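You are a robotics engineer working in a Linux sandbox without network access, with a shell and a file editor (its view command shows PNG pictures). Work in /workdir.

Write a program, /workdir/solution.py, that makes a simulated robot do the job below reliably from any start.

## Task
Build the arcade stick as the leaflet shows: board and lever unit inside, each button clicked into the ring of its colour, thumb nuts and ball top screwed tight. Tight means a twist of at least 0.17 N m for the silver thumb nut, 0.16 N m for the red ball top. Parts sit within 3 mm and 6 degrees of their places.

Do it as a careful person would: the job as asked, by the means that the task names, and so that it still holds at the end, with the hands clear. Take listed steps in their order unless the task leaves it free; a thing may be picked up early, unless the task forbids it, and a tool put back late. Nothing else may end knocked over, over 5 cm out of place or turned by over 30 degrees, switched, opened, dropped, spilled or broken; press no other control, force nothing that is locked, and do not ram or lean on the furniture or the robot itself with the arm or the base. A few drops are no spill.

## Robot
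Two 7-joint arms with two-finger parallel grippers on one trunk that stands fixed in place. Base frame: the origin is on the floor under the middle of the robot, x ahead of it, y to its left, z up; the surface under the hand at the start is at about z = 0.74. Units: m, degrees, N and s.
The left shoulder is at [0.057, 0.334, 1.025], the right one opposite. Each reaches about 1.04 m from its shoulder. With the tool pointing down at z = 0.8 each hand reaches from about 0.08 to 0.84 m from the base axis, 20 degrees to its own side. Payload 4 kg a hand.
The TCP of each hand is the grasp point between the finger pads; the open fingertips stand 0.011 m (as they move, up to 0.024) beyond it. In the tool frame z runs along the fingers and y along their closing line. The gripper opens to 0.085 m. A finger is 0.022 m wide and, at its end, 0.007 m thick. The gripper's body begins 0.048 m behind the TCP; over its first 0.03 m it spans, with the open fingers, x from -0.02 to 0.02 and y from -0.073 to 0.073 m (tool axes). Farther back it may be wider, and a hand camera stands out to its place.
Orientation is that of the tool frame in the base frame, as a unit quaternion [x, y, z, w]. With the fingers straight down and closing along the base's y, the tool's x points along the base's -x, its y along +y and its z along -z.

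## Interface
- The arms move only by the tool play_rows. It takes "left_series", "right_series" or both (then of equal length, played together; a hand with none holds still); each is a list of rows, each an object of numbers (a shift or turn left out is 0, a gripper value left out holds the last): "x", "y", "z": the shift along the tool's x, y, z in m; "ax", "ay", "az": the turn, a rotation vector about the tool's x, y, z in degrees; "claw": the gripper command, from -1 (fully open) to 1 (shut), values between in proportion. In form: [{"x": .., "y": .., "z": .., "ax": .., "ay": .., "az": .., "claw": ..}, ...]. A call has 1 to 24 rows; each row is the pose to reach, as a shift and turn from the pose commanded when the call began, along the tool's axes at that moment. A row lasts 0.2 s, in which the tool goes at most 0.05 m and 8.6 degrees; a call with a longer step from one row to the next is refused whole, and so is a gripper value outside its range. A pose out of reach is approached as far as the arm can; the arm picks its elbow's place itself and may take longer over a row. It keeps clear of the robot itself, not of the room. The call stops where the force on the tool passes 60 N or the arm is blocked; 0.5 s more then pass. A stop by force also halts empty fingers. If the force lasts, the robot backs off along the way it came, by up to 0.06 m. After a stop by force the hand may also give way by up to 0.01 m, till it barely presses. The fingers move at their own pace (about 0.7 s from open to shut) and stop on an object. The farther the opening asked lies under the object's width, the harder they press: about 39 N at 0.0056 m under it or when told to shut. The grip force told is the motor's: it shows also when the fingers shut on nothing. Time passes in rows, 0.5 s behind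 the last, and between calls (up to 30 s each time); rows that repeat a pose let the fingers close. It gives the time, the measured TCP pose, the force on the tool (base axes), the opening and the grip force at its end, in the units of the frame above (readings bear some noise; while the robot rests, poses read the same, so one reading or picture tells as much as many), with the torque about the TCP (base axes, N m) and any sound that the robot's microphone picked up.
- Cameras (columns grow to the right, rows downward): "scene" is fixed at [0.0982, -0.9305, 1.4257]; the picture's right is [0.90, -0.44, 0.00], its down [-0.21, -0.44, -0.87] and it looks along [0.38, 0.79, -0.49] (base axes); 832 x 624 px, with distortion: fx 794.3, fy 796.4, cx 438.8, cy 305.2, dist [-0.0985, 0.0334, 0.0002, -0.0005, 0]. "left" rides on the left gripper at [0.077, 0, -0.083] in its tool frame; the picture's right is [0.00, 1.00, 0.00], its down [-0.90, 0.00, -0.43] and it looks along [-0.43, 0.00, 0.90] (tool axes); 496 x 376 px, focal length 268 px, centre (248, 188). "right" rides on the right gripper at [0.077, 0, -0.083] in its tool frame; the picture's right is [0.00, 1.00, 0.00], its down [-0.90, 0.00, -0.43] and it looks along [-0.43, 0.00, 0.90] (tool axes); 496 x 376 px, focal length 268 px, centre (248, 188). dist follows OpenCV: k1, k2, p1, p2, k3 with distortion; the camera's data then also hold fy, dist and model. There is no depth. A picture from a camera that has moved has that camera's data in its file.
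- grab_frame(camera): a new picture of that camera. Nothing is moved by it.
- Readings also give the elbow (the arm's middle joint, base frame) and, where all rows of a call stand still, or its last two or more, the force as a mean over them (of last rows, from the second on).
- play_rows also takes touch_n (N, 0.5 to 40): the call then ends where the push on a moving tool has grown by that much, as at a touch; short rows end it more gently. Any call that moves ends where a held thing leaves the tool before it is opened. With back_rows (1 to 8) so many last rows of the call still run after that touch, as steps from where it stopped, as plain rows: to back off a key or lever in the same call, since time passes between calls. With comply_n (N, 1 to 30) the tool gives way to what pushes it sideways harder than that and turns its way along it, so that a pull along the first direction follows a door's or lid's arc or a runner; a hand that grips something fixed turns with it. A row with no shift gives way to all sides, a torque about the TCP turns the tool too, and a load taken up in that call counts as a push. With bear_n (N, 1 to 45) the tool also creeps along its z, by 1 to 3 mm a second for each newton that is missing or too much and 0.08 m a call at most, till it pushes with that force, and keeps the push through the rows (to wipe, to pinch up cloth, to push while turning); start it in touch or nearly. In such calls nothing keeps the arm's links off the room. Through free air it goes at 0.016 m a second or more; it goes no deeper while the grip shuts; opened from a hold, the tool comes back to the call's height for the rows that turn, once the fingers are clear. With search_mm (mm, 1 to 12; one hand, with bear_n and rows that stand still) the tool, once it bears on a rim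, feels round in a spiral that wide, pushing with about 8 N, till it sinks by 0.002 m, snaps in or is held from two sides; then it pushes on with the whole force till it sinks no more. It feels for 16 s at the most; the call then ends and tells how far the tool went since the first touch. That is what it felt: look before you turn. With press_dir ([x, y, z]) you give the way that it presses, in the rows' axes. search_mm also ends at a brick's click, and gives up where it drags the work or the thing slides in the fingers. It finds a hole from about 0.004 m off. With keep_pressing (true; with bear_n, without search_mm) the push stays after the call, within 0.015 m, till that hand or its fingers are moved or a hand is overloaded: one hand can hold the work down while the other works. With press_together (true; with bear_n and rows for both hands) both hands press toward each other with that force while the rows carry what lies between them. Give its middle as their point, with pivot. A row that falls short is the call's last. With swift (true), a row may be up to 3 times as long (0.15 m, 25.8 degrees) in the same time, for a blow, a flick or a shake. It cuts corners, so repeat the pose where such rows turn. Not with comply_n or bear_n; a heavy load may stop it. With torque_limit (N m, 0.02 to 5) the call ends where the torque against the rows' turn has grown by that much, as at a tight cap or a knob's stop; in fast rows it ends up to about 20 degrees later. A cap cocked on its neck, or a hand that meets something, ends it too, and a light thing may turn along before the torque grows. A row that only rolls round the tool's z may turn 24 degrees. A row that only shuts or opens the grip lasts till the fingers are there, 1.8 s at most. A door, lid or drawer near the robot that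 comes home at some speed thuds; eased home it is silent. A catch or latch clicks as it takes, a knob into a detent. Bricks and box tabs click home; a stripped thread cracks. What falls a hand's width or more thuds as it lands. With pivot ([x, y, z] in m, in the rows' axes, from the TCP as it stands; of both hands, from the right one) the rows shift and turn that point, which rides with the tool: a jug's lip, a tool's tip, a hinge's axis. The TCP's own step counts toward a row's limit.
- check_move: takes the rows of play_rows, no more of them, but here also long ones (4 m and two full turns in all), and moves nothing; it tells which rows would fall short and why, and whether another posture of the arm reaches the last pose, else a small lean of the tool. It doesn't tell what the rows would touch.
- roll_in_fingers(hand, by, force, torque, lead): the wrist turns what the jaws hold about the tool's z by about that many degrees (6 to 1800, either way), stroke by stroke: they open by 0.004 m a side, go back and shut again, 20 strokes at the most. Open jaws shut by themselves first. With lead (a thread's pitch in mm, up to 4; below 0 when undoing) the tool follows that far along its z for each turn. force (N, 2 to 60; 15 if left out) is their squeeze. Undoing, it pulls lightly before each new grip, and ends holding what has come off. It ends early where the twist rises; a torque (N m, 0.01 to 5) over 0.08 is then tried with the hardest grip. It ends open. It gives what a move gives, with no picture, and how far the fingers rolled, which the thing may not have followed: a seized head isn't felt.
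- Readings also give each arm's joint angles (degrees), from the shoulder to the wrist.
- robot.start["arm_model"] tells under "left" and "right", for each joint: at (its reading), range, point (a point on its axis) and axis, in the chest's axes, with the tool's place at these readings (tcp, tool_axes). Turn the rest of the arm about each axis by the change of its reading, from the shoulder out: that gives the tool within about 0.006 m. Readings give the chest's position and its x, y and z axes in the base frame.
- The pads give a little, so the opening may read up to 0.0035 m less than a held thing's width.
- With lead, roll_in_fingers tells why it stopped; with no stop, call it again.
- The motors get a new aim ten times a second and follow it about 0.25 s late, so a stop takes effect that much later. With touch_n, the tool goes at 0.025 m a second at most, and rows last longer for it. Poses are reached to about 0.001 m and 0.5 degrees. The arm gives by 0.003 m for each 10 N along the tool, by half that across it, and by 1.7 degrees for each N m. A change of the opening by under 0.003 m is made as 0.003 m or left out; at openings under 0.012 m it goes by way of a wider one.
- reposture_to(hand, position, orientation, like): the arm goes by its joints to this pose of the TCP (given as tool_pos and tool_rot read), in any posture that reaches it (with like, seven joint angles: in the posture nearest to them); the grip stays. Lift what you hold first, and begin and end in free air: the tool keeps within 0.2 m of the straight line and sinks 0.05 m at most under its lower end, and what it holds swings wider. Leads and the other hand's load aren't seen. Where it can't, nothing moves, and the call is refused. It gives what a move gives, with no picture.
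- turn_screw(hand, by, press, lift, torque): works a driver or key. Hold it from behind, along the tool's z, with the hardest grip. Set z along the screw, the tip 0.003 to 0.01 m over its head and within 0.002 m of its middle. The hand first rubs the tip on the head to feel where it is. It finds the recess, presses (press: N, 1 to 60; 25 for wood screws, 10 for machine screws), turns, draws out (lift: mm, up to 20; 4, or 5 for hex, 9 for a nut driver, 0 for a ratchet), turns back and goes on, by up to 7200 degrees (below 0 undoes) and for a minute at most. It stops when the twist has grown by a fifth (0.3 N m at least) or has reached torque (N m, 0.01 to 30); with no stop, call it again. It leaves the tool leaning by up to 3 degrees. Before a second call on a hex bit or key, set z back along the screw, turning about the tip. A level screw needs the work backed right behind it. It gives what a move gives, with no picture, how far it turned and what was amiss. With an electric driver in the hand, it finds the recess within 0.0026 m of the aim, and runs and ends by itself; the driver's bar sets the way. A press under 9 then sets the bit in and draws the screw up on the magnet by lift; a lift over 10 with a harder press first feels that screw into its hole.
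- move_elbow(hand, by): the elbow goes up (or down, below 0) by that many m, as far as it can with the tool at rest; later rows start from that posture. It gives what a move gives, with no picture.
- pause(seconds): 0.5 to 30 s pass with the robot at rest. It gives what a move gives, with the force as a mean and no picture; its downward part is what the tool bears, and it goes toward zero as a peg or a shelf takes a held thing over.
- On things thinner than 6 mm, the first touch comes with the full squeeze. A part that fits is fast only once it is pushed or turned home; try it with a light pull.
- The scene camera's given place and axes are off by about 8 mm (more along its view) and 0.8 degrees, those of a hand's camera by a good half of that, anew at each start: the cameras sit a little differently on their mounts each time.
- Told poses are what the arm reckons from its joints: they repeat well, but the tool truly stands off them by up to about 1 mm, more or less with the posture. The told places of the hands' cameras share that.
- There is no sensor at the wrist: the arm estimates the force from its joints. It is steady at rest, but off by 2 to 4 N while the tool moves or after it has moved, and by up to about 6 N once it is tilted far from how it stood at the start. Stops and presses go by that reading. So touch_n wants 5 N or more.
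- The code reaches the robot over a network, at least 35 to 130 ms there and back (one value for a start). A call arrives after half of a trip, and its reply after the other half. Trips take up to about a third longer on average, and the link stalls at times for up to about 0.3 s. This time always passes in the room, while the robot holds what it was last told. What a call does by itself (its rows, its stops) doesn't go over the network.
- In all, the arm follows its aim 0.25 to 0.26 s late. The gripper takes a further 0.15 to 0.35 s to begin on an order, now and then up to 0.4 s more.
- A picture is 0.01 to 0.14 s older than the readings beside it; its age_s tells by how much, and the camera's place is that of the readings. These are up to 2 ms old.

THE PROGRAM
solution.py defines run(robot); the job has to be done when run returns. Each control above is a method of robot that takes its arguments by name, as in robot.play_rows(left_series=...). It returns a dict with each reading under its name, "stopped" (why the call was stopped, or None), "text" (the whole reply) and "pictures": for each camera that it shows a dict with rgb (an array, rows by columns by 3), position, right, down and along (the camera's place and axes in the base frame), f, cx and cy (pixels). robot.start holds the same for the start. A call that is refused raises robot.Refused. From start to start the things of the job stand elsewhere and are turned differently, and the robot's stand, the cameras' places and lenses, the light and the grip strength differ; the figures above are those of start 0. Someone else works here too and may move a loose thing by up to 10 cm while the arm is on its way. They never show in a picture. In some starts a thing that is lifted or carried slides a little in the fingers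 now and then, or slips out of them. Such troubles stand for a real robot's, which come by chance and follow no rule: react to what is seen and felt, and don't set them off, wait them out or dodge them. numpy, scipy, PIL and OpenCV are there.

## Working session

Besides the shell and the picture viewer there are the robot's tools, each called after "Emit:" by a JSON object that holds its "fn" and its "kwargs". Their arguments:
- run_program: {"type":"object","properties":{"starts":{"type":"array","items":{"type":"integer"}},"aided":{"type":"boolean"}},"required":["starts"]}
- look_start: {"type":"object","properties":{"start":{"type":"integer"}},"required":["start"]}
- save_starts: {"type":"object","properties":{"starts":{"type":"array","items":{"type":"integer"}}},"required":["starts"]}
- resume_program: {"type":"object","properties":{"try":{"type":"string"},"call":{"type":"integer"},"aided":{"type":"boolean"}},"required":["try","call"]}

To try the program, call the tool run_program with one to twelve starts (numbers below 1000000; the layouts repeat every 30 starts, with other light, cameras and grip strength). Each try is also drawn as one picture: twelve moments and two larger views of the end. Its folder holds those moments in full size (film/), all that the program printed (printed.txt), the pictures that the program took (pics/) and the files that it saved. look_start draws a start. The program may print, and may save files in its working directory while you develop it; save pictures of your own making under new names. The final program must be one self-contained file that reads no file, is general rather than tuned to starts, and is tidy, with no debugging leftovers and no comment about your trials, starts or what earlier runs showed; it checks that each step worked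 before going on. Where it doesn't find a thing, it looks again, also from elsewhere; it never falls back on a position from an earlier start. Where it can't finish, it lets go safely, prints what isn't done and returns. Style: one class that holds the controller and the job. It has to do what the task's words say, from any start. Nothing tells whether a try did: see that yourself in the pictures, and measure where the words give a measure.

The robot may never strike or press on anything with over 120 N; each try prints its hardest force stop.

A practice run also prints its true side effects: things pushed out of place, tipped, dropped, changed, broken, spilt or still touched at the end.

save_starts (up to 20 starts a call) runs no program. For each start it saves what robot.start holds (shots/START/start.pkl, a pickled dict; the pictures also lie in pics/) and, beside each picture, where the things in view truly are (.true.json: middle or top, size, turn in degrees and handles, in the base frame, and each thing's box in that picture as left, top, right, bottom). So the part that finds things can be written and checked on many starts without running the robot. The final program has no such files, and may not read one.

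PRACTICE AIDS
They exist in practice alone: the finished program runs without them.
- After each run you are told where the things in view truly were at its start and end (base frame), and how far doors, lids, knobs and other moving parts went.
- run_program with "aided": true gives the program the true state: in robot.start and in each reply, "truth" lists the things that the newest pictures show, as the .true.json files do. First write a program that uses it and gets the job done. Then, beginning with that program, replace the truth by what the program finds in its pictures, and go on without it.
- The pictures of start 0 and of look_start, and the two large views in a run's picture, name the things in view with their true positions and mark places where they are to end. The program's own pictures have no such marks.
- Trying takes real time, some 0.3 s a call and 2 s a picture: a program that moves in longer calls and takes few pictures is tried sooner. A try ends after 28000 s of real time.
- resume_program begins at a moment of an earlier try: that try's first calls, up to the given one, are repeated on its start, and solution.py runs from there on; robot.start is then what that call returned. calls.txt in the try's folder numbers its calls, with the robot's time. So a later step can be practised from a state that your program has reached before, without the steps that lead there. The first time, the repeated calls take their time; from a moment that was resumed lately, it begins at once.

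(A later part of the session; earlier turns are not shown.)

```bash
cd /workdir && sed -n 1,380p src/parts/c_class.py
```

```text
# ---------------------------------------------------------------------------- the controller and the job


class Builder:
    """Works with one hand at a time. Whatever goes wrong raises RuntimeError, and the step is tried again."""

    def __init__(self, robot):
        self.robot, self.readings = robot, dict(robot.start)
        self.hand = "left"
        self.aim = self.tool()
        self.mount = dict.fromkeys(SHOULDER, np.eye(4))
        self.table_tone = dict.fromkeys(SHOULDER, np.zeros(3))
        self.things = []
        self.table_top = self.workplace = self.held = self.sought = None
        self.heard_snap, self.knocks = False, 0

    # ------------------------------------------------------------------------ moving

    def reading(self, name):
        return np.array(self.readings[f"{self.hand}_{name}"])

    def tool(self):
        return frame(1000 * self.reading("tool_pos"), Rotation.from_quat(self.reading("tool_rot")).as_matrix())

    def opening(self):
        return 1000 * self.reading("gripper_width")

    def twist(self):
        return self.reading("ft_torque")[2]

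    def play(self, steps, opening=None, **options):
        """Plays steps, each a shift and a turn from the present aim, and tells whether the last was reached."""
        claw = {} if opening is None else {"claw": float(np.clip(1 - 2 * opening / FULL_OPENING, -1, 1))}
        rows = [dict(zip(("x", "y", "z", "ax", "ay", "az"), step), **claw)
                for step in np.divide(steps, (1000, 1000, 1000, 1, 1, 1)).tolist()]
        self.readings.update(self.robot.play_rows(**{f"{self.hand}_series": rows}, **options))
        self.heard_snap |= "snap" in self.readings["text"]
        self.aim = self.aim @ frame(steps[-1][:3], turn(steps[-1][3:]))
        miss = inv(self.aim) @ self.tool()
        reached = not self.readings["stopped"] and norm(origin(miss)) < 12 and norm(turn_of(miss)) < 4
        if not reached or "bear_n" in options:
            self.aim = self.tool()
        if self.held and self.opening() < self.held.grip.width - 4:
            part, self.held = self.held.part, None
            self.miss(part, "slipped out of the fingers")
        return reached

    def follow(self, poses, opening=None, **options):
        for first in range(0, len(poses), 21):
            steps = [inv(self.aim) @ pose for pose in poses[first:first + 21]]
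            if not self.play([(*origin(step), *turn_of(step)) for step in steps], opening, **options):
                return False
        return True

    def line(self, start, goal, step):
        """Poses along a straight way, on which the wrist rolls the way round that its joint allows."""
        joint = self.reading("joint angles")[6] * (1 if self.hand == "right" else -1)
        roll = winding(self.hand, goal) - joint - wrap(winding(self.hand, start) - joint)
        roll += wrap(yaw_of(goal) - yaw_of(start) - roll)
        lean = turn_of(inv(upright((0, 0, 0), roll) @ start) @ goal)
        shift = origin(goal) - origin(start)
        count = 1 + int(max(norm(shift) / step, np.hypot(roll, norm(lean)) / 8.2))
        return [frame(origin(start) + share * shift, turn([0, 0, share * roll]) @ start[:3, :3] @ turn(share * lean))
                for share in np.arange(1, count + 1) / count]

    def move(self, goal, step=30, **options):
        return self.follow(self.line(self.aim, goal, step), **options)

    def rise(self, height):
        self.move(within_reach(self.hand, raised(self.aim, height)))

    def travel(self, goal, opening=None):
        """Goes up as far as the hand and its load need to clear everything, then across, then down."""
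        goal = within_reach(self.hand, goal)
        points = surroundings(hand_faces(self.opening()) + finger_faces(opening or 0))[0]
        if self.held:
            outline = np.vstack(self.held.part.shape.solids) * (1, 1, 0)
            points = np.vstack([points, placed(self.held.pose, surroundings([outline])[0])])
        relief, height = self.relief(), max(self.aim[2, 3], goal[2, 3])
        for pose in [self.aim, *self.line(self.aim, goal, MARGIN)]:
            under = placed(pose, points)
            ground = np.maximum(on_map(relief, under), TABLE + 35)
            height = max(height, pose[2, 3] + MARGIN + (ground - under[:, 2]).max())
        if height > self.aim[2, 3] + 3:
            self.rise(height - self.aim[2, 3])
        drop = height - goal[2, 3]
        above, *down = [within_reach(self.hand, raised(goal, up)) for up in np.linspace(drop, 0, int(drop / 30) + 2)]
        across = [within_reach(self.hand, pose) for pose in self.line(self.aim, above, 38)]
        if not self.follow(across + down + [goal], opening):
            self.knocks += bool(self.readings["stopped"])
            raise (RuntimeError if self.knocks < 2 else LookupError)(f"the {self.hand} hand was held up on its way")
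        miss = inv(self.aim) @ self.tool()
        self.aim = self.aim @ frame(0.3 * origin(miss), turn(0.3 * turn_of(miss)))

    def set_fingers(self, opening):
        self.play([(0,) * 6], opening)

    def roll(self, angle, pitch=0.0, **options):
        """Rolls the wrist, clockwise seen from above, and follows a thread of that pitch."""
        shares = np.linspace(0, 1, int(abs(angle) / 24) + 2)[1:]
        return self.play(np.outer(shares, (0, 0, pitch * angle / 360, 0, 0, angle)), **options)

    def straighten_arm(self, place):
        """Gives the arm its plain posture, straight ahead with the elbow up, then takes the hand over a place."""
        ahead = pointing_down(placed(SHOULDER[self.hand], (440, 0, 25)), 180)
        self.travel(ahead, FULL_OPENING)
        self.readings.update(self.robot.reposture_to(hand=self.hand, position=(origin(ahead) / 1000).tolist(),
                                                     orientation=[1, 0, 0, 0], like=PLAIN_POSTURE))
        self.aim = self.tool()
        self.travel(unwound(self.hand, frame((*place[:2, 3], TABLE + 230))))

    def switch_to(self, hand):
        self.hand = hand
        self.aim = self.tool()

    def use(self, hand):
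        if hand != self.hand:
            self.travel(PARKED[self.hand])
            self.switch_to(hand)

    # ------------------------------------------------------------------------ looking

    def look(self):
        self.readings.update(self.robot.grab_frame(camera=self.hand))
        picture = self.readings["pictures"][self.hand]
        axes = Rotation.from_matrix(np.transpose([picture[axis] for axis in ("right", "down", "along")])).as_matrix()
        return self.calibrated(SimpleNamespace(
            rgb=picture["rgb"], image=cv2.GaussianBlur(picture["rgb"].astype(np.float32), (0, 0), 0.7),
            told=frame(1000 * np.array(picture["position"]), axes), focal=picture["f"],
            centre=np.array([picture["cx"], picture["cy"]]) - 0.5, tool=self.tool(), opening=self.opening()))

    def calibrated(self, view):
        """The view with the camera's true place, the colours, and the pixels that the hand leaves clear."""
        view = changed(view, camera=view.told @ self.mount[self.hand],
                       masks=colour_masks(view.rgb, self.table_tone[self.hand]))
        clear = np.zeros(view.rgb.shape[:2], np.uint8)
        clear[1:-43, 1:-1] = 1
        for face in finger_faces(view.opening):
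            fill(clear, project(view, placed(view.tool, np.vstack([face, face - (0, 0, 30)]))), 0)
        return changed(view, clear=cv2.erode(clear, np.ones((7, 7), np.uint8)))

    def look_from(self, poses):
        views = []
        for pose in poses:
            self.travel(pose, FULL_OPENING)
            views.append(self.look())
        return views

    def look_around(self, place, height):
        """Views of a place from three sides."""
        above = within_reach(self.hand, pointing_down((*place[:2, 3], TABLE + height), 0))
        return self.look_from([unwound(self.hand, above, roll) for roll in (-100, 0, 100)])

    def survey(self, hand, roll=0):
        self.use(hand)
        return self.look_from([pose @ upright((0, 0, 0), roll if hand == "right" else -roll) for pose in SURVEY[hand]])

    def known(self, kind):
        return max((each for each in self.things if each.kind == kind), key=lambda each: each.fitted, default=None)

    def loose(self, *kinds):
        return [each for each in self.things if each.kind in kinds and not each.fitted]

    def wanted(self, kind):
        """How many parts of that kind are still to be fitted."""
        return sum(step[0] == kind for step in LEAFLET) - sum(each.kind == kind and each.fitted for each in self.things)

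    def lacking(self, kind):
        return sum(part.quality > 0 for part in self.loose(kind)) < self.wanted(kind)

    def base(self):
        """The thing by which the assembly is located: the case, or the panel once it covers the case."""
        panel = self.known("panel")
        return panel if panel.fitted else self.known("case")

    def relief(self, part=None):
        """The map of heights without the part that is held or to be taken."""
        part = self.held.part if self.held else part
        return relief_of([each for each in self.things if each is not part])

    def update(self, moved, pose):
        """Notes a thing's pose; what is fitted together moves together."""
        change = pose @ inv(moved.pose)
        for each in self.things:
            if each is moved or each.fitted and moved.fitted:
                each.pose = change @ each.pose

    def miss(self, part, how):
        """Gives up on where a thing is, so that it is looked for again."""
        part.quality, self.sought = 0, part.kind
        if part.kind in ROUND:
            self.things = [each for each in self.things if each is not part]
        raise RuntimeError(f"the {part.kind} {how}")

    def note_large(self, views):
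        for kind in ("panel", "case", "board", "lever"):
            known = self.known(kind)
            if known and known.quality:
                continue
            fitted = known and known.fitted
            others = [each for each in self.things if each is not known and not (fitted and each.fitted)]
            foot = known.pose[2, 3] if fitted else TABLE + MODELS[kind].foot
            fit = find_large([without(view, others) for view in views], kind, foot)
            if fit and known:
                self.update(known, fit.pose)
                known.quality = fit.support
            elif fit:
                self.things.append(thing(kind, fit.pose, fit.support))

    def note_round(self, view):
        """Brings the loose round parts up to date."""
        others = [each for each in self.things if each.fallen or each.kind not in (*ROUND, "spool")]
        for part in find_round(without(view, others)):
            rival = next((other for other in self.loose(*ROUND) if overlap(part, other)), None)
            if not rival:
                self.things.append(part)
            elif rival.kind == part.kind:
                rival.pose, rival.quality = part.pose, min(rival.quality + part.quality, 1.5)
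            elif rival.quality > part.quality:
                rival.quality -= part.quality
            else:
                vars(rival).update(vars(part))

    def note_fallen(self, kind, views):
        """Looks for a lost part that may lie any way and on anything, and examines the likeliest spots from close."""
        part = kind not in ROUND and self.known(kind) or thing(kind, frame())
        shape, relief = part.shape, self.relief(part)
        others = self.loose("board", "lever", "leaflet") + [each for each in self.things if each.kind in ROUND]
        others = [each for each in others if each is not part]
        views = [confined(without(view, others), self.table_top) for view in views]
        fits = [fit_fallen(views, shape, spot, relief) for spot in likely_spots(views, shape, relief)]
        for pose in [fit.pose for fit in sorted(fits, key=evidence, reverse=True)[:3] if evidence(fit) > 0]:
            views = [without(view, others) for view in self.look_around(pose, pose[2, 3] - TABLE + 110)]
            fit = fit_fallen(views, shape, pose, relief)
            if fit.seen > 90 and fit.support > 0.68:
                part.pose, part.fallen = settled(views, shape, fit, relief)
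                part.quality, part.examined = 2, True
                self.things = [each for each in self.things if each is not part] + [part]
                return

    def take_stock(self, views):
        if self.lacking(self.sought):
            self.note_fallen(self.sought, views)
        self.note_large(views)
        for view in views:
            self.note_round(view)

    def find(self, kind):
        """The next loose part of that kind; where none is known, both hands search the table from other sides."""
        searches = [(hand, roll) for roll in (0, 170, 85) for hand in ("left", "right")]
        while not any(part.quality for part in self.loose(kind)):
            if not searches:
                raise LookupError(f"no {kind} is to be seen")
            self.sought = kind
            self.take_stock(self.survey(*searches.pop(0)))
        surest = sorted(self.loose(kind), key=lambda part: -part.quality)[:self.wanted(kind)]
        return min(surest, key=lambda part: (not part.fallen, apart(part.pose, SHOULDER["left"])))

    def recognise(self, part, view):
        """Makes sure of a round part's kind and place; one that is in glare or was examined need not show."""
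        kind, part.quality = part.kind, 0.05 * (part.examined or dazzled(view, part.pose))
        self.note_round(view)
        if not part.quality:
            self.miss(part, "is not where it was")
        if part.kind != kind:
            raise RuntimeError(f"what seemed a {kind} is a {part.kind}")

    def confirm(self, each, view, freedom):
        """Corrects a thing's pose from a close view."""
        small = each.kind in ROUND
        fit = fit_edges([view], each.shape, each.pose, freedom, self.relief(each if small or each.fallen else None),
                        NEAR if small else FAR)
        if fit.seen < 15 or fit.support < (0.4 if small else 0.5) - 0.15 * dazzled(view, each.pose):
            self.miss(each, "is not where it was")
        self.update(each, fit.pose)

    def measure_hold(self):
        """Finds how the part sits in the fingers, and returns the view."""
        held, view = self.held, self.look()
        freedom, reaches = ((2, 2, 0, 0, 0, 0), NEAR) if held.part.kind in ROUND else ((2, 1, 1, 1, 3, 1), MIDDLING)
        fit = fit_edges([changed(view, camera=inv(view.tool) @ view.camera)], held.part.shape, held.pose, freedom,
                        None, reaches)
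        if fit.support < 0.4:
            raise RuntimeError(f"the {held.part.kind} sits askew in the fingers")
        held.pose = fit.pose
        return view

    def check_hold(self):
        """Follows a large part that has slid in the fingers; a round part has to sit as it did. Returns the view."""
        held, before = self.held, self.held.pose
        view = self.measure_hold()
        if held.part.kind in ROUND:
            if apart(held.pose, before) > 1.5:
                raise RuntimeError(f"the {held.part.kind} slid in the fingers")
            held.pose = (held.pose + before) / 2
        return view

    # ------------------------------------------------------------------------ handling

    def choose(self, hand, options, part):
        """Of options with a tool pose, an opening and a cost, the workable one that leaves the hand most room."""
        relief, hands, scored = self.relief(part), {}, []
        for option in options:
            tool = option.tool
            if not workable(hand, tool) or abs(tool[2, 1]) > 0.6:
                continue
            if option.opening not in hands:
                hands[option.opening] = surroundings(hand_faces(option.opening))
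            points, gaps = hands[option.opening]
            points = placed(tool, points)
            touched = gaps[on_map(relief, points) > points[:, 2]]
            room = touched.min(initial=MARGIN)
            effort = (max(stretch(hand, raised(tool, 30)) - EASY_REACH, 0) / 5 + 30 * abs(tool[2, 1])
                      + abs(winding(hand, tool) - winding(hand, self.aim)) / 150)
            if room > 0:
                scored.append((room - len(touched) / 200 - effort - option.cost, option))
        return max(scored, key=lambda pair: pair[0], default=(0, None))[1]

    def grasp_for(self, hand, part, leans, grips=None):
        """The best way to take a part, or None; leans are those of the hand against the part, best first."""
        small, grips = part.kind in ROUND, grips or part.shape.grips
        narrow = [changed(grip, opening=(grip.opening + grip.width) / 2, cost=grip.cost + 6) for grip in grips]
        floor = on_map(relief_of([self.known("panel")]), origin(part.pose)) if small and part.fallen else TABLE
        options = [SimpleNamespace(tool=gripping(part.pose, grip, yaw, lean, floor), opening=grip.opening,
                                   cost=grip.cost + 2.5 * rank, grip=grip, lean=lean)
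                   for grip in grips + narrow * part.fallen for rank, lean in enumerate(leans)
                   for yaw in range(0, 360, 10 if small else 360)]
        return self.choose(hand, options, part)

    def close_on(self, part, grip):
        self.set_fingers(0)
        if abs(self.opening() - grip.width) > 3:
            self.set_fingers(grip.opening)
            self.miss(part, "did not come between the fingers as it should")

    def take_hold(self, part, leans, grips=None):
        """Looks at the part from high and from close above, then closes the fingers on it."""
        kind = part.kind
        for height in (100, 35):
            grasp = self.grasp_for(self.hand, part, leans, grips)
            if not grasp:
                raise RuntimeError(f"there is no room to take the {kind}")
            self.travel(backed_off(grasp.tool, height), grasp.opening)
            view, relative = self.look(), inv(part.pose) @ grasp.tool
            if kind in ROUND and height == 100 and not part.fallen:
                self.recognise(part, view)
            else:
                self.confirm(part, view, (4, 4, 0, 0, 0, 0 if kind in ROUND else 2))
            if kind == "board" and height == 100:
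                part.pose = right_way_round(view, part.pose, self.relief(part))
        tool = part.pose @ relative
        self.move(within_reach(self.hand, backed_off(tool, 28)))
        if not self.move(tool, 5, touch_n=8):
            self.miss(part, "could not be reached, as the fingers met something")
        self.close_on(part, grasp.grip)
        self.held = SimpleNamespace(part=part, grip=grasp.grip, lean=grasp.lean, pose=inv(self.tool()) @ part.pose)
        if kind in ROUND and on_map(self.relief(), placed(tool, (44, 0, -30))) > part.pose[2, 3] + 30:
            self.rise(45)
        self.measure_hold()
        if kind != "panel" and not self.known("panel").fitted and part.pose[2, 3] < TABLE + REST_HEIGHT:
            self.draw_out()

    def draw_out(self):
        """Draws the held part along the table by the shortest way, till nothing overhangs it."""
        part = self.held.part
        outline = placed(part.pose, edges(part.shape.solids[0])[:, :3])
        if on_map(room_in(relief_of([self.known("panel")]) == TABLE), outline).min() < 5:
            room = room_in(self.relief() == TABLE)
            shifts = np.vstack([circle(length, 2) for length in range(5, 80, 5)])
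            shift = max(shifts, key=lambda shift: min(on_map(room, outline + shift).min(), 8))
            self.move(shifted(self.aim, shift), 5, touch_n=8)
            part.pose = shifted(part.pose, shift * (1, 1, 0))

    def let_go(self, pose):
        held, self.held = self.held, None
        self.update(held.part, pose)
        self.set_fingers(held.grip.opening - 5)
        self.rise(40)
```

```bash
cd /workdir && sed -n 381,730p src/parts/c_class.py; ./mk.sh dev ""
```

```text
    def placing(self, place):
        """The turn and lift over a place with which the hand has room to let go of its part there, or None.

        The camera is best on the side of the assembly's middle, where it sees most of it.
        """
        options = []
        for yaw, lift in product(range(0, 360, self.held.part.shape.symmetry or 10), (0, 2, 4)):
            spin = upright((0, 0, lift), yaw)
            tool = place @ spin @ inv(self.held.pose)
            cost = 3 * lift + np.clip(apart(tool @ frame((77, 0, 0)), self.base().pose), 140, 200) / 20
            options.append(SimpleNamespace(tool=tool, opening=self.held.grip.opening - 5, cost=cost, spin=spin))
        return self.choose(self.hand, options, self.held.part)

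    def set_down(self, places):
        """Sets the held part down at the first of these places that leaves the hand room."""
        for place in places:
            option = self.placing(raised(place, 1))
            if option:
                place = place @ upright((0, 0, 0), yaw_of(option.spin))
                tool = place @ inv(self.held.pose)
                self.travel(raised(tool, 40))
                self.move(raised(tool, 0.7), 5, touch_n=7)
                return self.let_go(place)
        raise RuntimeError(f"there is no room to set the {self.held.part.kind} down")

    def free_spots(self, near):
        """Roomy places on the table, best first, that both the left hand and the hand at work reach with ease."""
        taken = np.maximum(self.relief(), relief_of([thing("case", self.workplace)])) > TABLE
        spots = block(*(MAP_CORNER[k] + np.arange(0, MAP_SIZE[k], 5) for k in (0, 1)), [TABLE])
        room = on_map(room_in(self.table_top & ~taken), spots) - size_of(self.held.part.shape)
        score = np.minimum(room, 38) - norm(spots - origin(near), axis=1) / 30 - 1000 * (room < 10)
        for hand in ("left", self.hand):
            score -= np.maximum(norm((spots - origin(SHOULDER[hand]))[:, :2], axis=1) + 15 - EASY_REACH, 0)
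        return [frame(spot) for spot in spots[np.argsort(-score)[:3000:30]]]

    def set_aside(self):
        """Sets the held part down on a free spot; a toppled one is tipped up as far as the hand can lean."""
        held, part = self.held, self.held.part
        if toppled(part):
            tool = pointing_down((0, 0, 0), 0, 0 if held.grip.roll else np.clip(held.lean, -30, 60))
            hull = placed(tool @ held.pose, np.vstack([part.shape.hull, (0, 0, 0)]))
            held.pose = inv(tool) @ frame((*hull.mean(axis=0)[:2], hull[:, 2].min()))
        self.set_down(self.free_spots(part.pose))
        if abs(lean_of(self.aim)) > 20:
            self.straighten_arm(part.pose)
        if part.fallen:
            self.miss(part, "had fallen and was set down anew")

    def put_back(self):
        part = self.held.part
        if part.fallen and part.kind != "panel":
            self.set_aside()
        else:
            self.set_down([part.pose, *self.free_spots(part.pose)])

    def bring_over(self, part):
        """Moves a part to a free spot with the nearer hand; one that lies hemmed in is taken by its ends."""
        self.use(min(SHOULDER, key=lambda hand: apart(part.pose, SHOULDER[hand])))
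        any_lean = sorted(range(-165, 195, 5), key=lambda lean: abs(lean - 15))
        if not toppled(part):
            self.take_hold(part, range(0, 36, 5), part.shape.far_grips)
        elif self.grasp_for(self.hand, part, any_lean):
            self.take_hold(part, any_lean)
        else:
            length = part.shape.hull[:, 2].max()
            self.take_hold(part, [90], [grip(length - 1, length / 2, 5, roll=90)])
        self.set_aside()

    def turn_over(self, board):
        """Passes a board that lies upside down from the left hand to the right, which sets it down right way up."""
        grips = [grip(45, 6, 4, x, yaw=yaw) for x in (-14, 14, -28, 28) for yaw in (0, 180)]
        self.use("left")
        self.take_hold(board, [180], grips)
        self.travel(pointing_down((480, 50, 960), 90))
        self.travel(pointing_down((480, 0, 960), 90, 90))
        self.measure_hold()
        first, self.held = self.held, None
        board.pose = self.tool() @ first.pose
        second = grip(45, 6, 4, -14 * np.sign(first.grip.point[0]), yaw=first.grip.yaw + 180)
        tool = gripping(board.pose, second)
        self.switch_to("right")
        self.travel(tool @ frame((0, 0, -80)), second.opening)
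        self.move(tool, 10)
        self.set_fingers(0)
        self.switch_to("left")
        self.set_fingers(second.opening)
        self.move(self.aim @ frame((0, 0, -150)))
        self.straighten_arm(PARKED["left"])
        self.use("right")
        self.held = changed(first, grip=second, pose=inv(self.tool()) @ board.pose)
        self.set_down([spot @ upright((0, 0, 0), yaw) for spot in self.free_spots(board.pose) for yaw in (0, 90, 180)])
        board.fallen = False
        self.straighten_arm(PARKED["right"])

    def slide_panel(self, shift, grips):
        """Slides the panel by its holes, and the case along with it once it is on."""
        panel = self.known("panel")
        self.use("left")
        self.take_hold(panel, [0], grips)
        self.move(shifted(self.aim, shift * (1, 1, 0)), 4)
        self.let_go(shifted(panel.pose, (origin(self.tool() @ self.held.pose) - origin(panel.pose)) * (1, 1, 0)))
        self.travel(raised(self.aim, 60), FULL_OPENING)
        self.confirm(panel, self.look(), (5, 5, 0, 0, 0, 3))

    def uncover(self, part):
        """Slides the panel away from a part that it overhangs, by two holes that stay between the bars of its rest."""
        rest, panel = self.known("rest").pose, self.find("panel")
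        end = np.sign(origin(inv(rest) @ part.pose)[0])
        deep, shallow = panel.shape.grips
        holes = changed(deep, depth=6, point=(31, 0.5, 2.5) if end > 0 else deep.point)
        self.slide_panel(placed(rest, (-55 * end, 0, 0)) - origin(panel.pose), [holes, shallow])
        self.take_stock(self.look_around(rest @ frame((130 * end, 0, 0)), 150))

    def fetch(self, kind):
        part = self.find(kind)
        leans = range(0, part.shape.lean + 1, 5)
        if toppled(part) or kind in (*ROUND, "lever") and not self.grasp_for("left", part, leans):
            self.bring_over(part)
        elif tilt_of(part.pose) > 90:
            self.turn_over(part)
        self.use("left")
        self.take_hold(part, leans)
        return part

    # ------------------------------------------------------------------------ fitting

    def ease_in(self, tool, depth, sway):
        """Lowers the held part to the tool pose; that depth before it, a spiral feels for the entry."""
        self.move(raised(tool, depth + 15))
        if not self.move(raised(tool, depth - 1), 4, touch_n=8):
            return False
        count = int(18 * sway)
        spiral = [shifted(tool, placed(upright((0, 0, depth - 1 - 1.5 * k / count), 57 * k),
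                                       (sway * np.sin(np.pi * k / count), 0, 0))) for k in range(1, count + 1)]
        self.follow(spiral, touch_n=7)
        return self.move(raised(self.aim, tool[2, 3] - self.aim[2, 3]), 3, touch_n=7)

    def pull_clear(self, depth):
        """Draws the held part out with a light pull; a part that has caught in its place is left there."""
        start = self.aim
        clear = self.move(raised(start, depth + 5), 5, touch_n=10)
        if not clear:
            self.move(start, 3, touch_n=7)
        return clear

    def insert(self, carrier, offset):
        """Brings the held part into its place on the carrier, down to where it can be let go or screwed."""
        held, shape = self.held, self.held.part.shape
        option = self.placing(carrier.pose @ raised(frame(offset), shape.release))
        if not option:
            raise RuntimeError(f"there is no room to fit the {held.part.kind}")
        place = raised(frame(offset), shape.release) @ option.spin
        depth = shape.entry - shape.release - option.spin[2, 3]
        for aside in [(0, 0, 0), *circle(0.8, 0, count=4)[[2, 0, 1, 3]]]:
            self.travel(raised(carrier.pose @ place @ inv(held.pose), depth + 42))
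            view = self.check_hold()
            if held.part.kind != "panel":
                view = without(view, [changed(held.part, pose=view.tool @ held.pose)])
                self.confirm(self.base(), view, (2, 2, 0.3, 0, 0, 0.5))
            reached = self.ease_in(shifted(carrier.pose @ place @ inv(held.pose), aside), depth, shape.sway)
            if held.part.kind not in ROUND:
                self.measure_hold()
            outline = placed(inv(carrier.pose @ place) @ self.tool() @ held.pose, shape.solids[0] * (1, 1, 0))
            if outline[:, 2].max() < (depth - 2 if reached else 2) or not self.pull_clear(depth):
                return
        self.miss(self.base(), f"does not take the {held.part.kind}")

    def check_seat(self, part, seat):
        """Looks whether a part that was let go lies in its seat."""
        self.travel(raised(self.aim, 40), FULL_OPENING)
        view = self.look()
        fit = fit_edges([view], part.shape, seat, (2, 2, 2, 3, 3, 2), self.relief(), FAR)
        error = inv(seat) @ fit.pose
        if fit.support < 0.5:
            self.miss(part, "is not in its seat")
        if norm(origin(error)) > 2.5 or norm(turn_of(error)) > 3.5:
            part.pose, part.fallen = fit.pose, True
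            raise RuntimeError(f"the {part.kind} is not down in its seat")
        part.pose = upright((*fit.pose[:2, 3], seat[2, 3]), yaw_of(fit.pose))

    def place(self, kind, carrier, offset):
        """Fetches a part and fits it; a threaded one that has caught on its stud already is only screwed on."""
        self.heard_snap = False
        part = self.fetch(kind)
        if not part.shape.pitch or apart(part.pose, carrier.pose @ frame(offset)) > 2:
            self.insert(carrier, offset)
        seat = upright(placed(carrier.pose, offset), yaw_of(self.aim @ self.held.pose))
        if part.shape.pitch:
            part.pose, self.held = seat, None
            self.screw_tight(part)
        else:
            self.let_go(seat)
        if kind not in ROUND:
            self.check_seat(part, seat)
        part.fitted, part.fallen = True, False
        return part

    def screw_tight(self, part):
        """Turns the part down stroke by stroke till it binds, then on in small steps till the twist is ample."""
        grip, pitch = part.shape.grips[0], part.shape.pitch
        slack, idle, sunk = grip.width + 8, [], 0.0
        for _ in range(24):
            before = winding(self.hand, self.aim)
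            free = self.roll(before + 155, pitch, torque_limit=0.35)
            sunk += (before - winding(self.hand, self.aim)) * pitch / 360
            seated = not free and sunk > LEAST_THREAD
            self.set_fingers(slack)
            idle.append(self.twist())
            self.roll(-min(155 - winding(self.hand, self.aim), 110 if seated else 360))
            idle.append(self.twist())
            self.close_on(part, grip)
            surplus = 0
            for _ in range(12 if seated else 0):
                self.roll(8)
                surplus = max(0, surplus + self.twist() - np.mean(idle) - TIGHT)
                if surplus > 0.45:
                    self.set_fingers(slack)
                    self.rise(40)
                    return
        raise LookupError(f"the {part.kind} does not get tight")

    def click_in(self, button):
        """Presses the button with the shut fingers till it is heard to snap home."""
        over = pointing_down(placed(button.pose, (0, 0, 34 + tip_reach(0))), yaw_of(self.aim))
        for force in (35, 45, 45):
            self.travel(over, 0)
            self.play([(0,) * 6] * 8, bear_n=force)
            self.move(raised(over, 20))
            if self.heard_snap:
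                return
        raise LookupError(f"the {button.kind} does not click in")

    def draw_case_near(self):
        """Slides the case to the workplace, where every stud is in reach, after clearing the way."""
        case = self.known("case")
        way = apart(case.pose, self.workplace)
        if way < 8:
            return
        for part in self.loose(*ROUND):
            now, then = (norm(np.maximum(abs(origin(inv(pose) @ part.pose))[:2] - (140, 95), 0))
                         for pose in (case.pose, self.workplace))
            if then < min(now, 28) and part.kind != "washer":
                self.bring_over(part)
        self.slide_panel((origin(self.workplace) - origin(case.pose)) * (way + 5) / way, MODELS["panel"].grips[:1])

    # ------------------------------------------------------------------------ the job

    def calibrate(self, hand):
        """Surveys the hand's side of the table, and learns from it the colour cast and the place of its camera."""
        views = self.survey(hand)
        self.table_tone[hand], self.mount[hand] = table_tone_of(views), mount_from_pads(views)
        return [self.calibrated(view) for view in views]

    def calibrate_on_panel(self, views):
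        """Finds the panel, and from three views of it how the left camera is turned on its mount."""
        shape = MODELS["panel"]
        for roll in (170, 85, 0):
            for _, pose in match_patches(views, shape, TABLE + shape.foot, 0.2)[:1]:
                views = views + self.look_around(pose, 125)
                fit = fit_edges(views, shape, pose, (5, 5, 0, 0, 0, 2), None, (12, 8, *MIDDLING), (2, 2, 2, 1, 1, 1))
                if fit.support > 0.5:
                    self.mount["left"] = self.mount["left"] @ fit.mount
                    self.things += [thing("panel", fit.pose, fit.support), thing("rest", raised(fit.pose, -shape.foot))]
                    return [self.calibrated(view) for view in views]
            views = self.survey("left", roll)
        raise LookupError("no panel is to be seen")

    def get_bearings(self):
        for hand in ("right", "left"):
            self.switch_to(hand)
            if self.reading("joint angles")[1] < 0:  # a shoulder that is bent over backward soon meets its limit
                self.straighten_arm(self.aim)
        right = self.calibrate("right")
        left = self.calibrate_on_panel(self.calibrate("left"))
        self.note_large(left)
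        for roll in (170, 85):
            if not self.known("case"):
                self.note_large(self.survey("left", roll))
        case = self.known("case")
        if not case:
            raise LookupError("no case is to be seen")
        views = [without(view, self.things) for view in right + left]
        self.things += find_leaflet(views, case.pose)[:1]
        table = np.uint8((from_above(views, "table", TABLE, 1) > 0) | (self.relief() > TABLE))
        self.table_top = cv2.morphologyEx(cv2.medianBlur(table, 9), cv2.MORPH_CLOSE, np.ones((61, 61), np.uint8)) > 0
        for view in views:
            self.note_round(view)
        self.things.append(thing("spool", frame((*self.find("washer").pose[:2, 3], TABLE))))
        stud = max((case.pose @ frame((*stud, 0)) for stud in STUDS), key=lambda pose: apart(pose, SHOULDER["left"]))
        far = apart(stud, SHOULDER["left"])
        haul = max(0, min(far - 685, 45), far - 712)
        self.workplace = shifted(case.pose, (origin(SHOULDER["left"]) - origin(stud)) * (1, 1, 0) * haul / far)

    def persist(self, action, *arguments):
        """Does an action; after trouble it puts back what is held, looks around and comes again from another side."""
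        scene = None
        for attempt in range(10):
            try:
                if self.held:
                    self.put_back()
                if scene is not None:
                    self.take_stock(self.look_around(scene, 200))
                    self.travel(unwound(self.hand, self.aim, 100 * np.cos(2 * attempt)))
                return action(*arguments)
            except RuntimeError as trouble:
                print(f"Trying again: {trouble}.")
                scene = self.tool()
        raise LookupError("the trouble does not pass")

    def do_step(self, kind, carrier, offset):
        if kind == "board":
            board = self.known("board")
            if not board or not self.grasp_for("left", board, [0]):
                self.persist(self.uncover, board or self.known("case"))
        part = self.persist(self.place, kind, self.known(carrier), offset)
        if kind.endswith("button"):
            self.persist(self.click_in, part)
        elif kind == "panel":
            self.persist(self.draw_case_near)

    def withdraw(self):
        """Puts back what is held, or else lowers it where it is; then lets go and takes the hand clear."""
        with suppress(RuntimeError, LookupError, self.robot.Refused):
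            if self.held:
                self.put_back()
        with suppress(RuntimeError, LookupError, self.robot.Refused):
            if self.held:
                self.move(raised(self.aim, TABLE - self.aim[2, 3]), 5, touch_n=7)
                self.held = None
            self.set_fingers(self.opening() + 8)
            self.travel(PARKED[self.hand])

    def build(self):
        steps = list(LEAFLET)
        try:
            self.get_bearings()
            while steps:
                self.do_step(*steps[0])
                del steps[0]
            print("The arcade stick is built.")
        except (RuntimeError, LookupError, self.robot.Refused) as trouble:
            print(f"Stopped: {trouble}. Not done: {', '.join(step[0] for step in steps)}.")
        self.withdraw()


def run(robot):
    Builder(robot).build()
1478 solution.py
```

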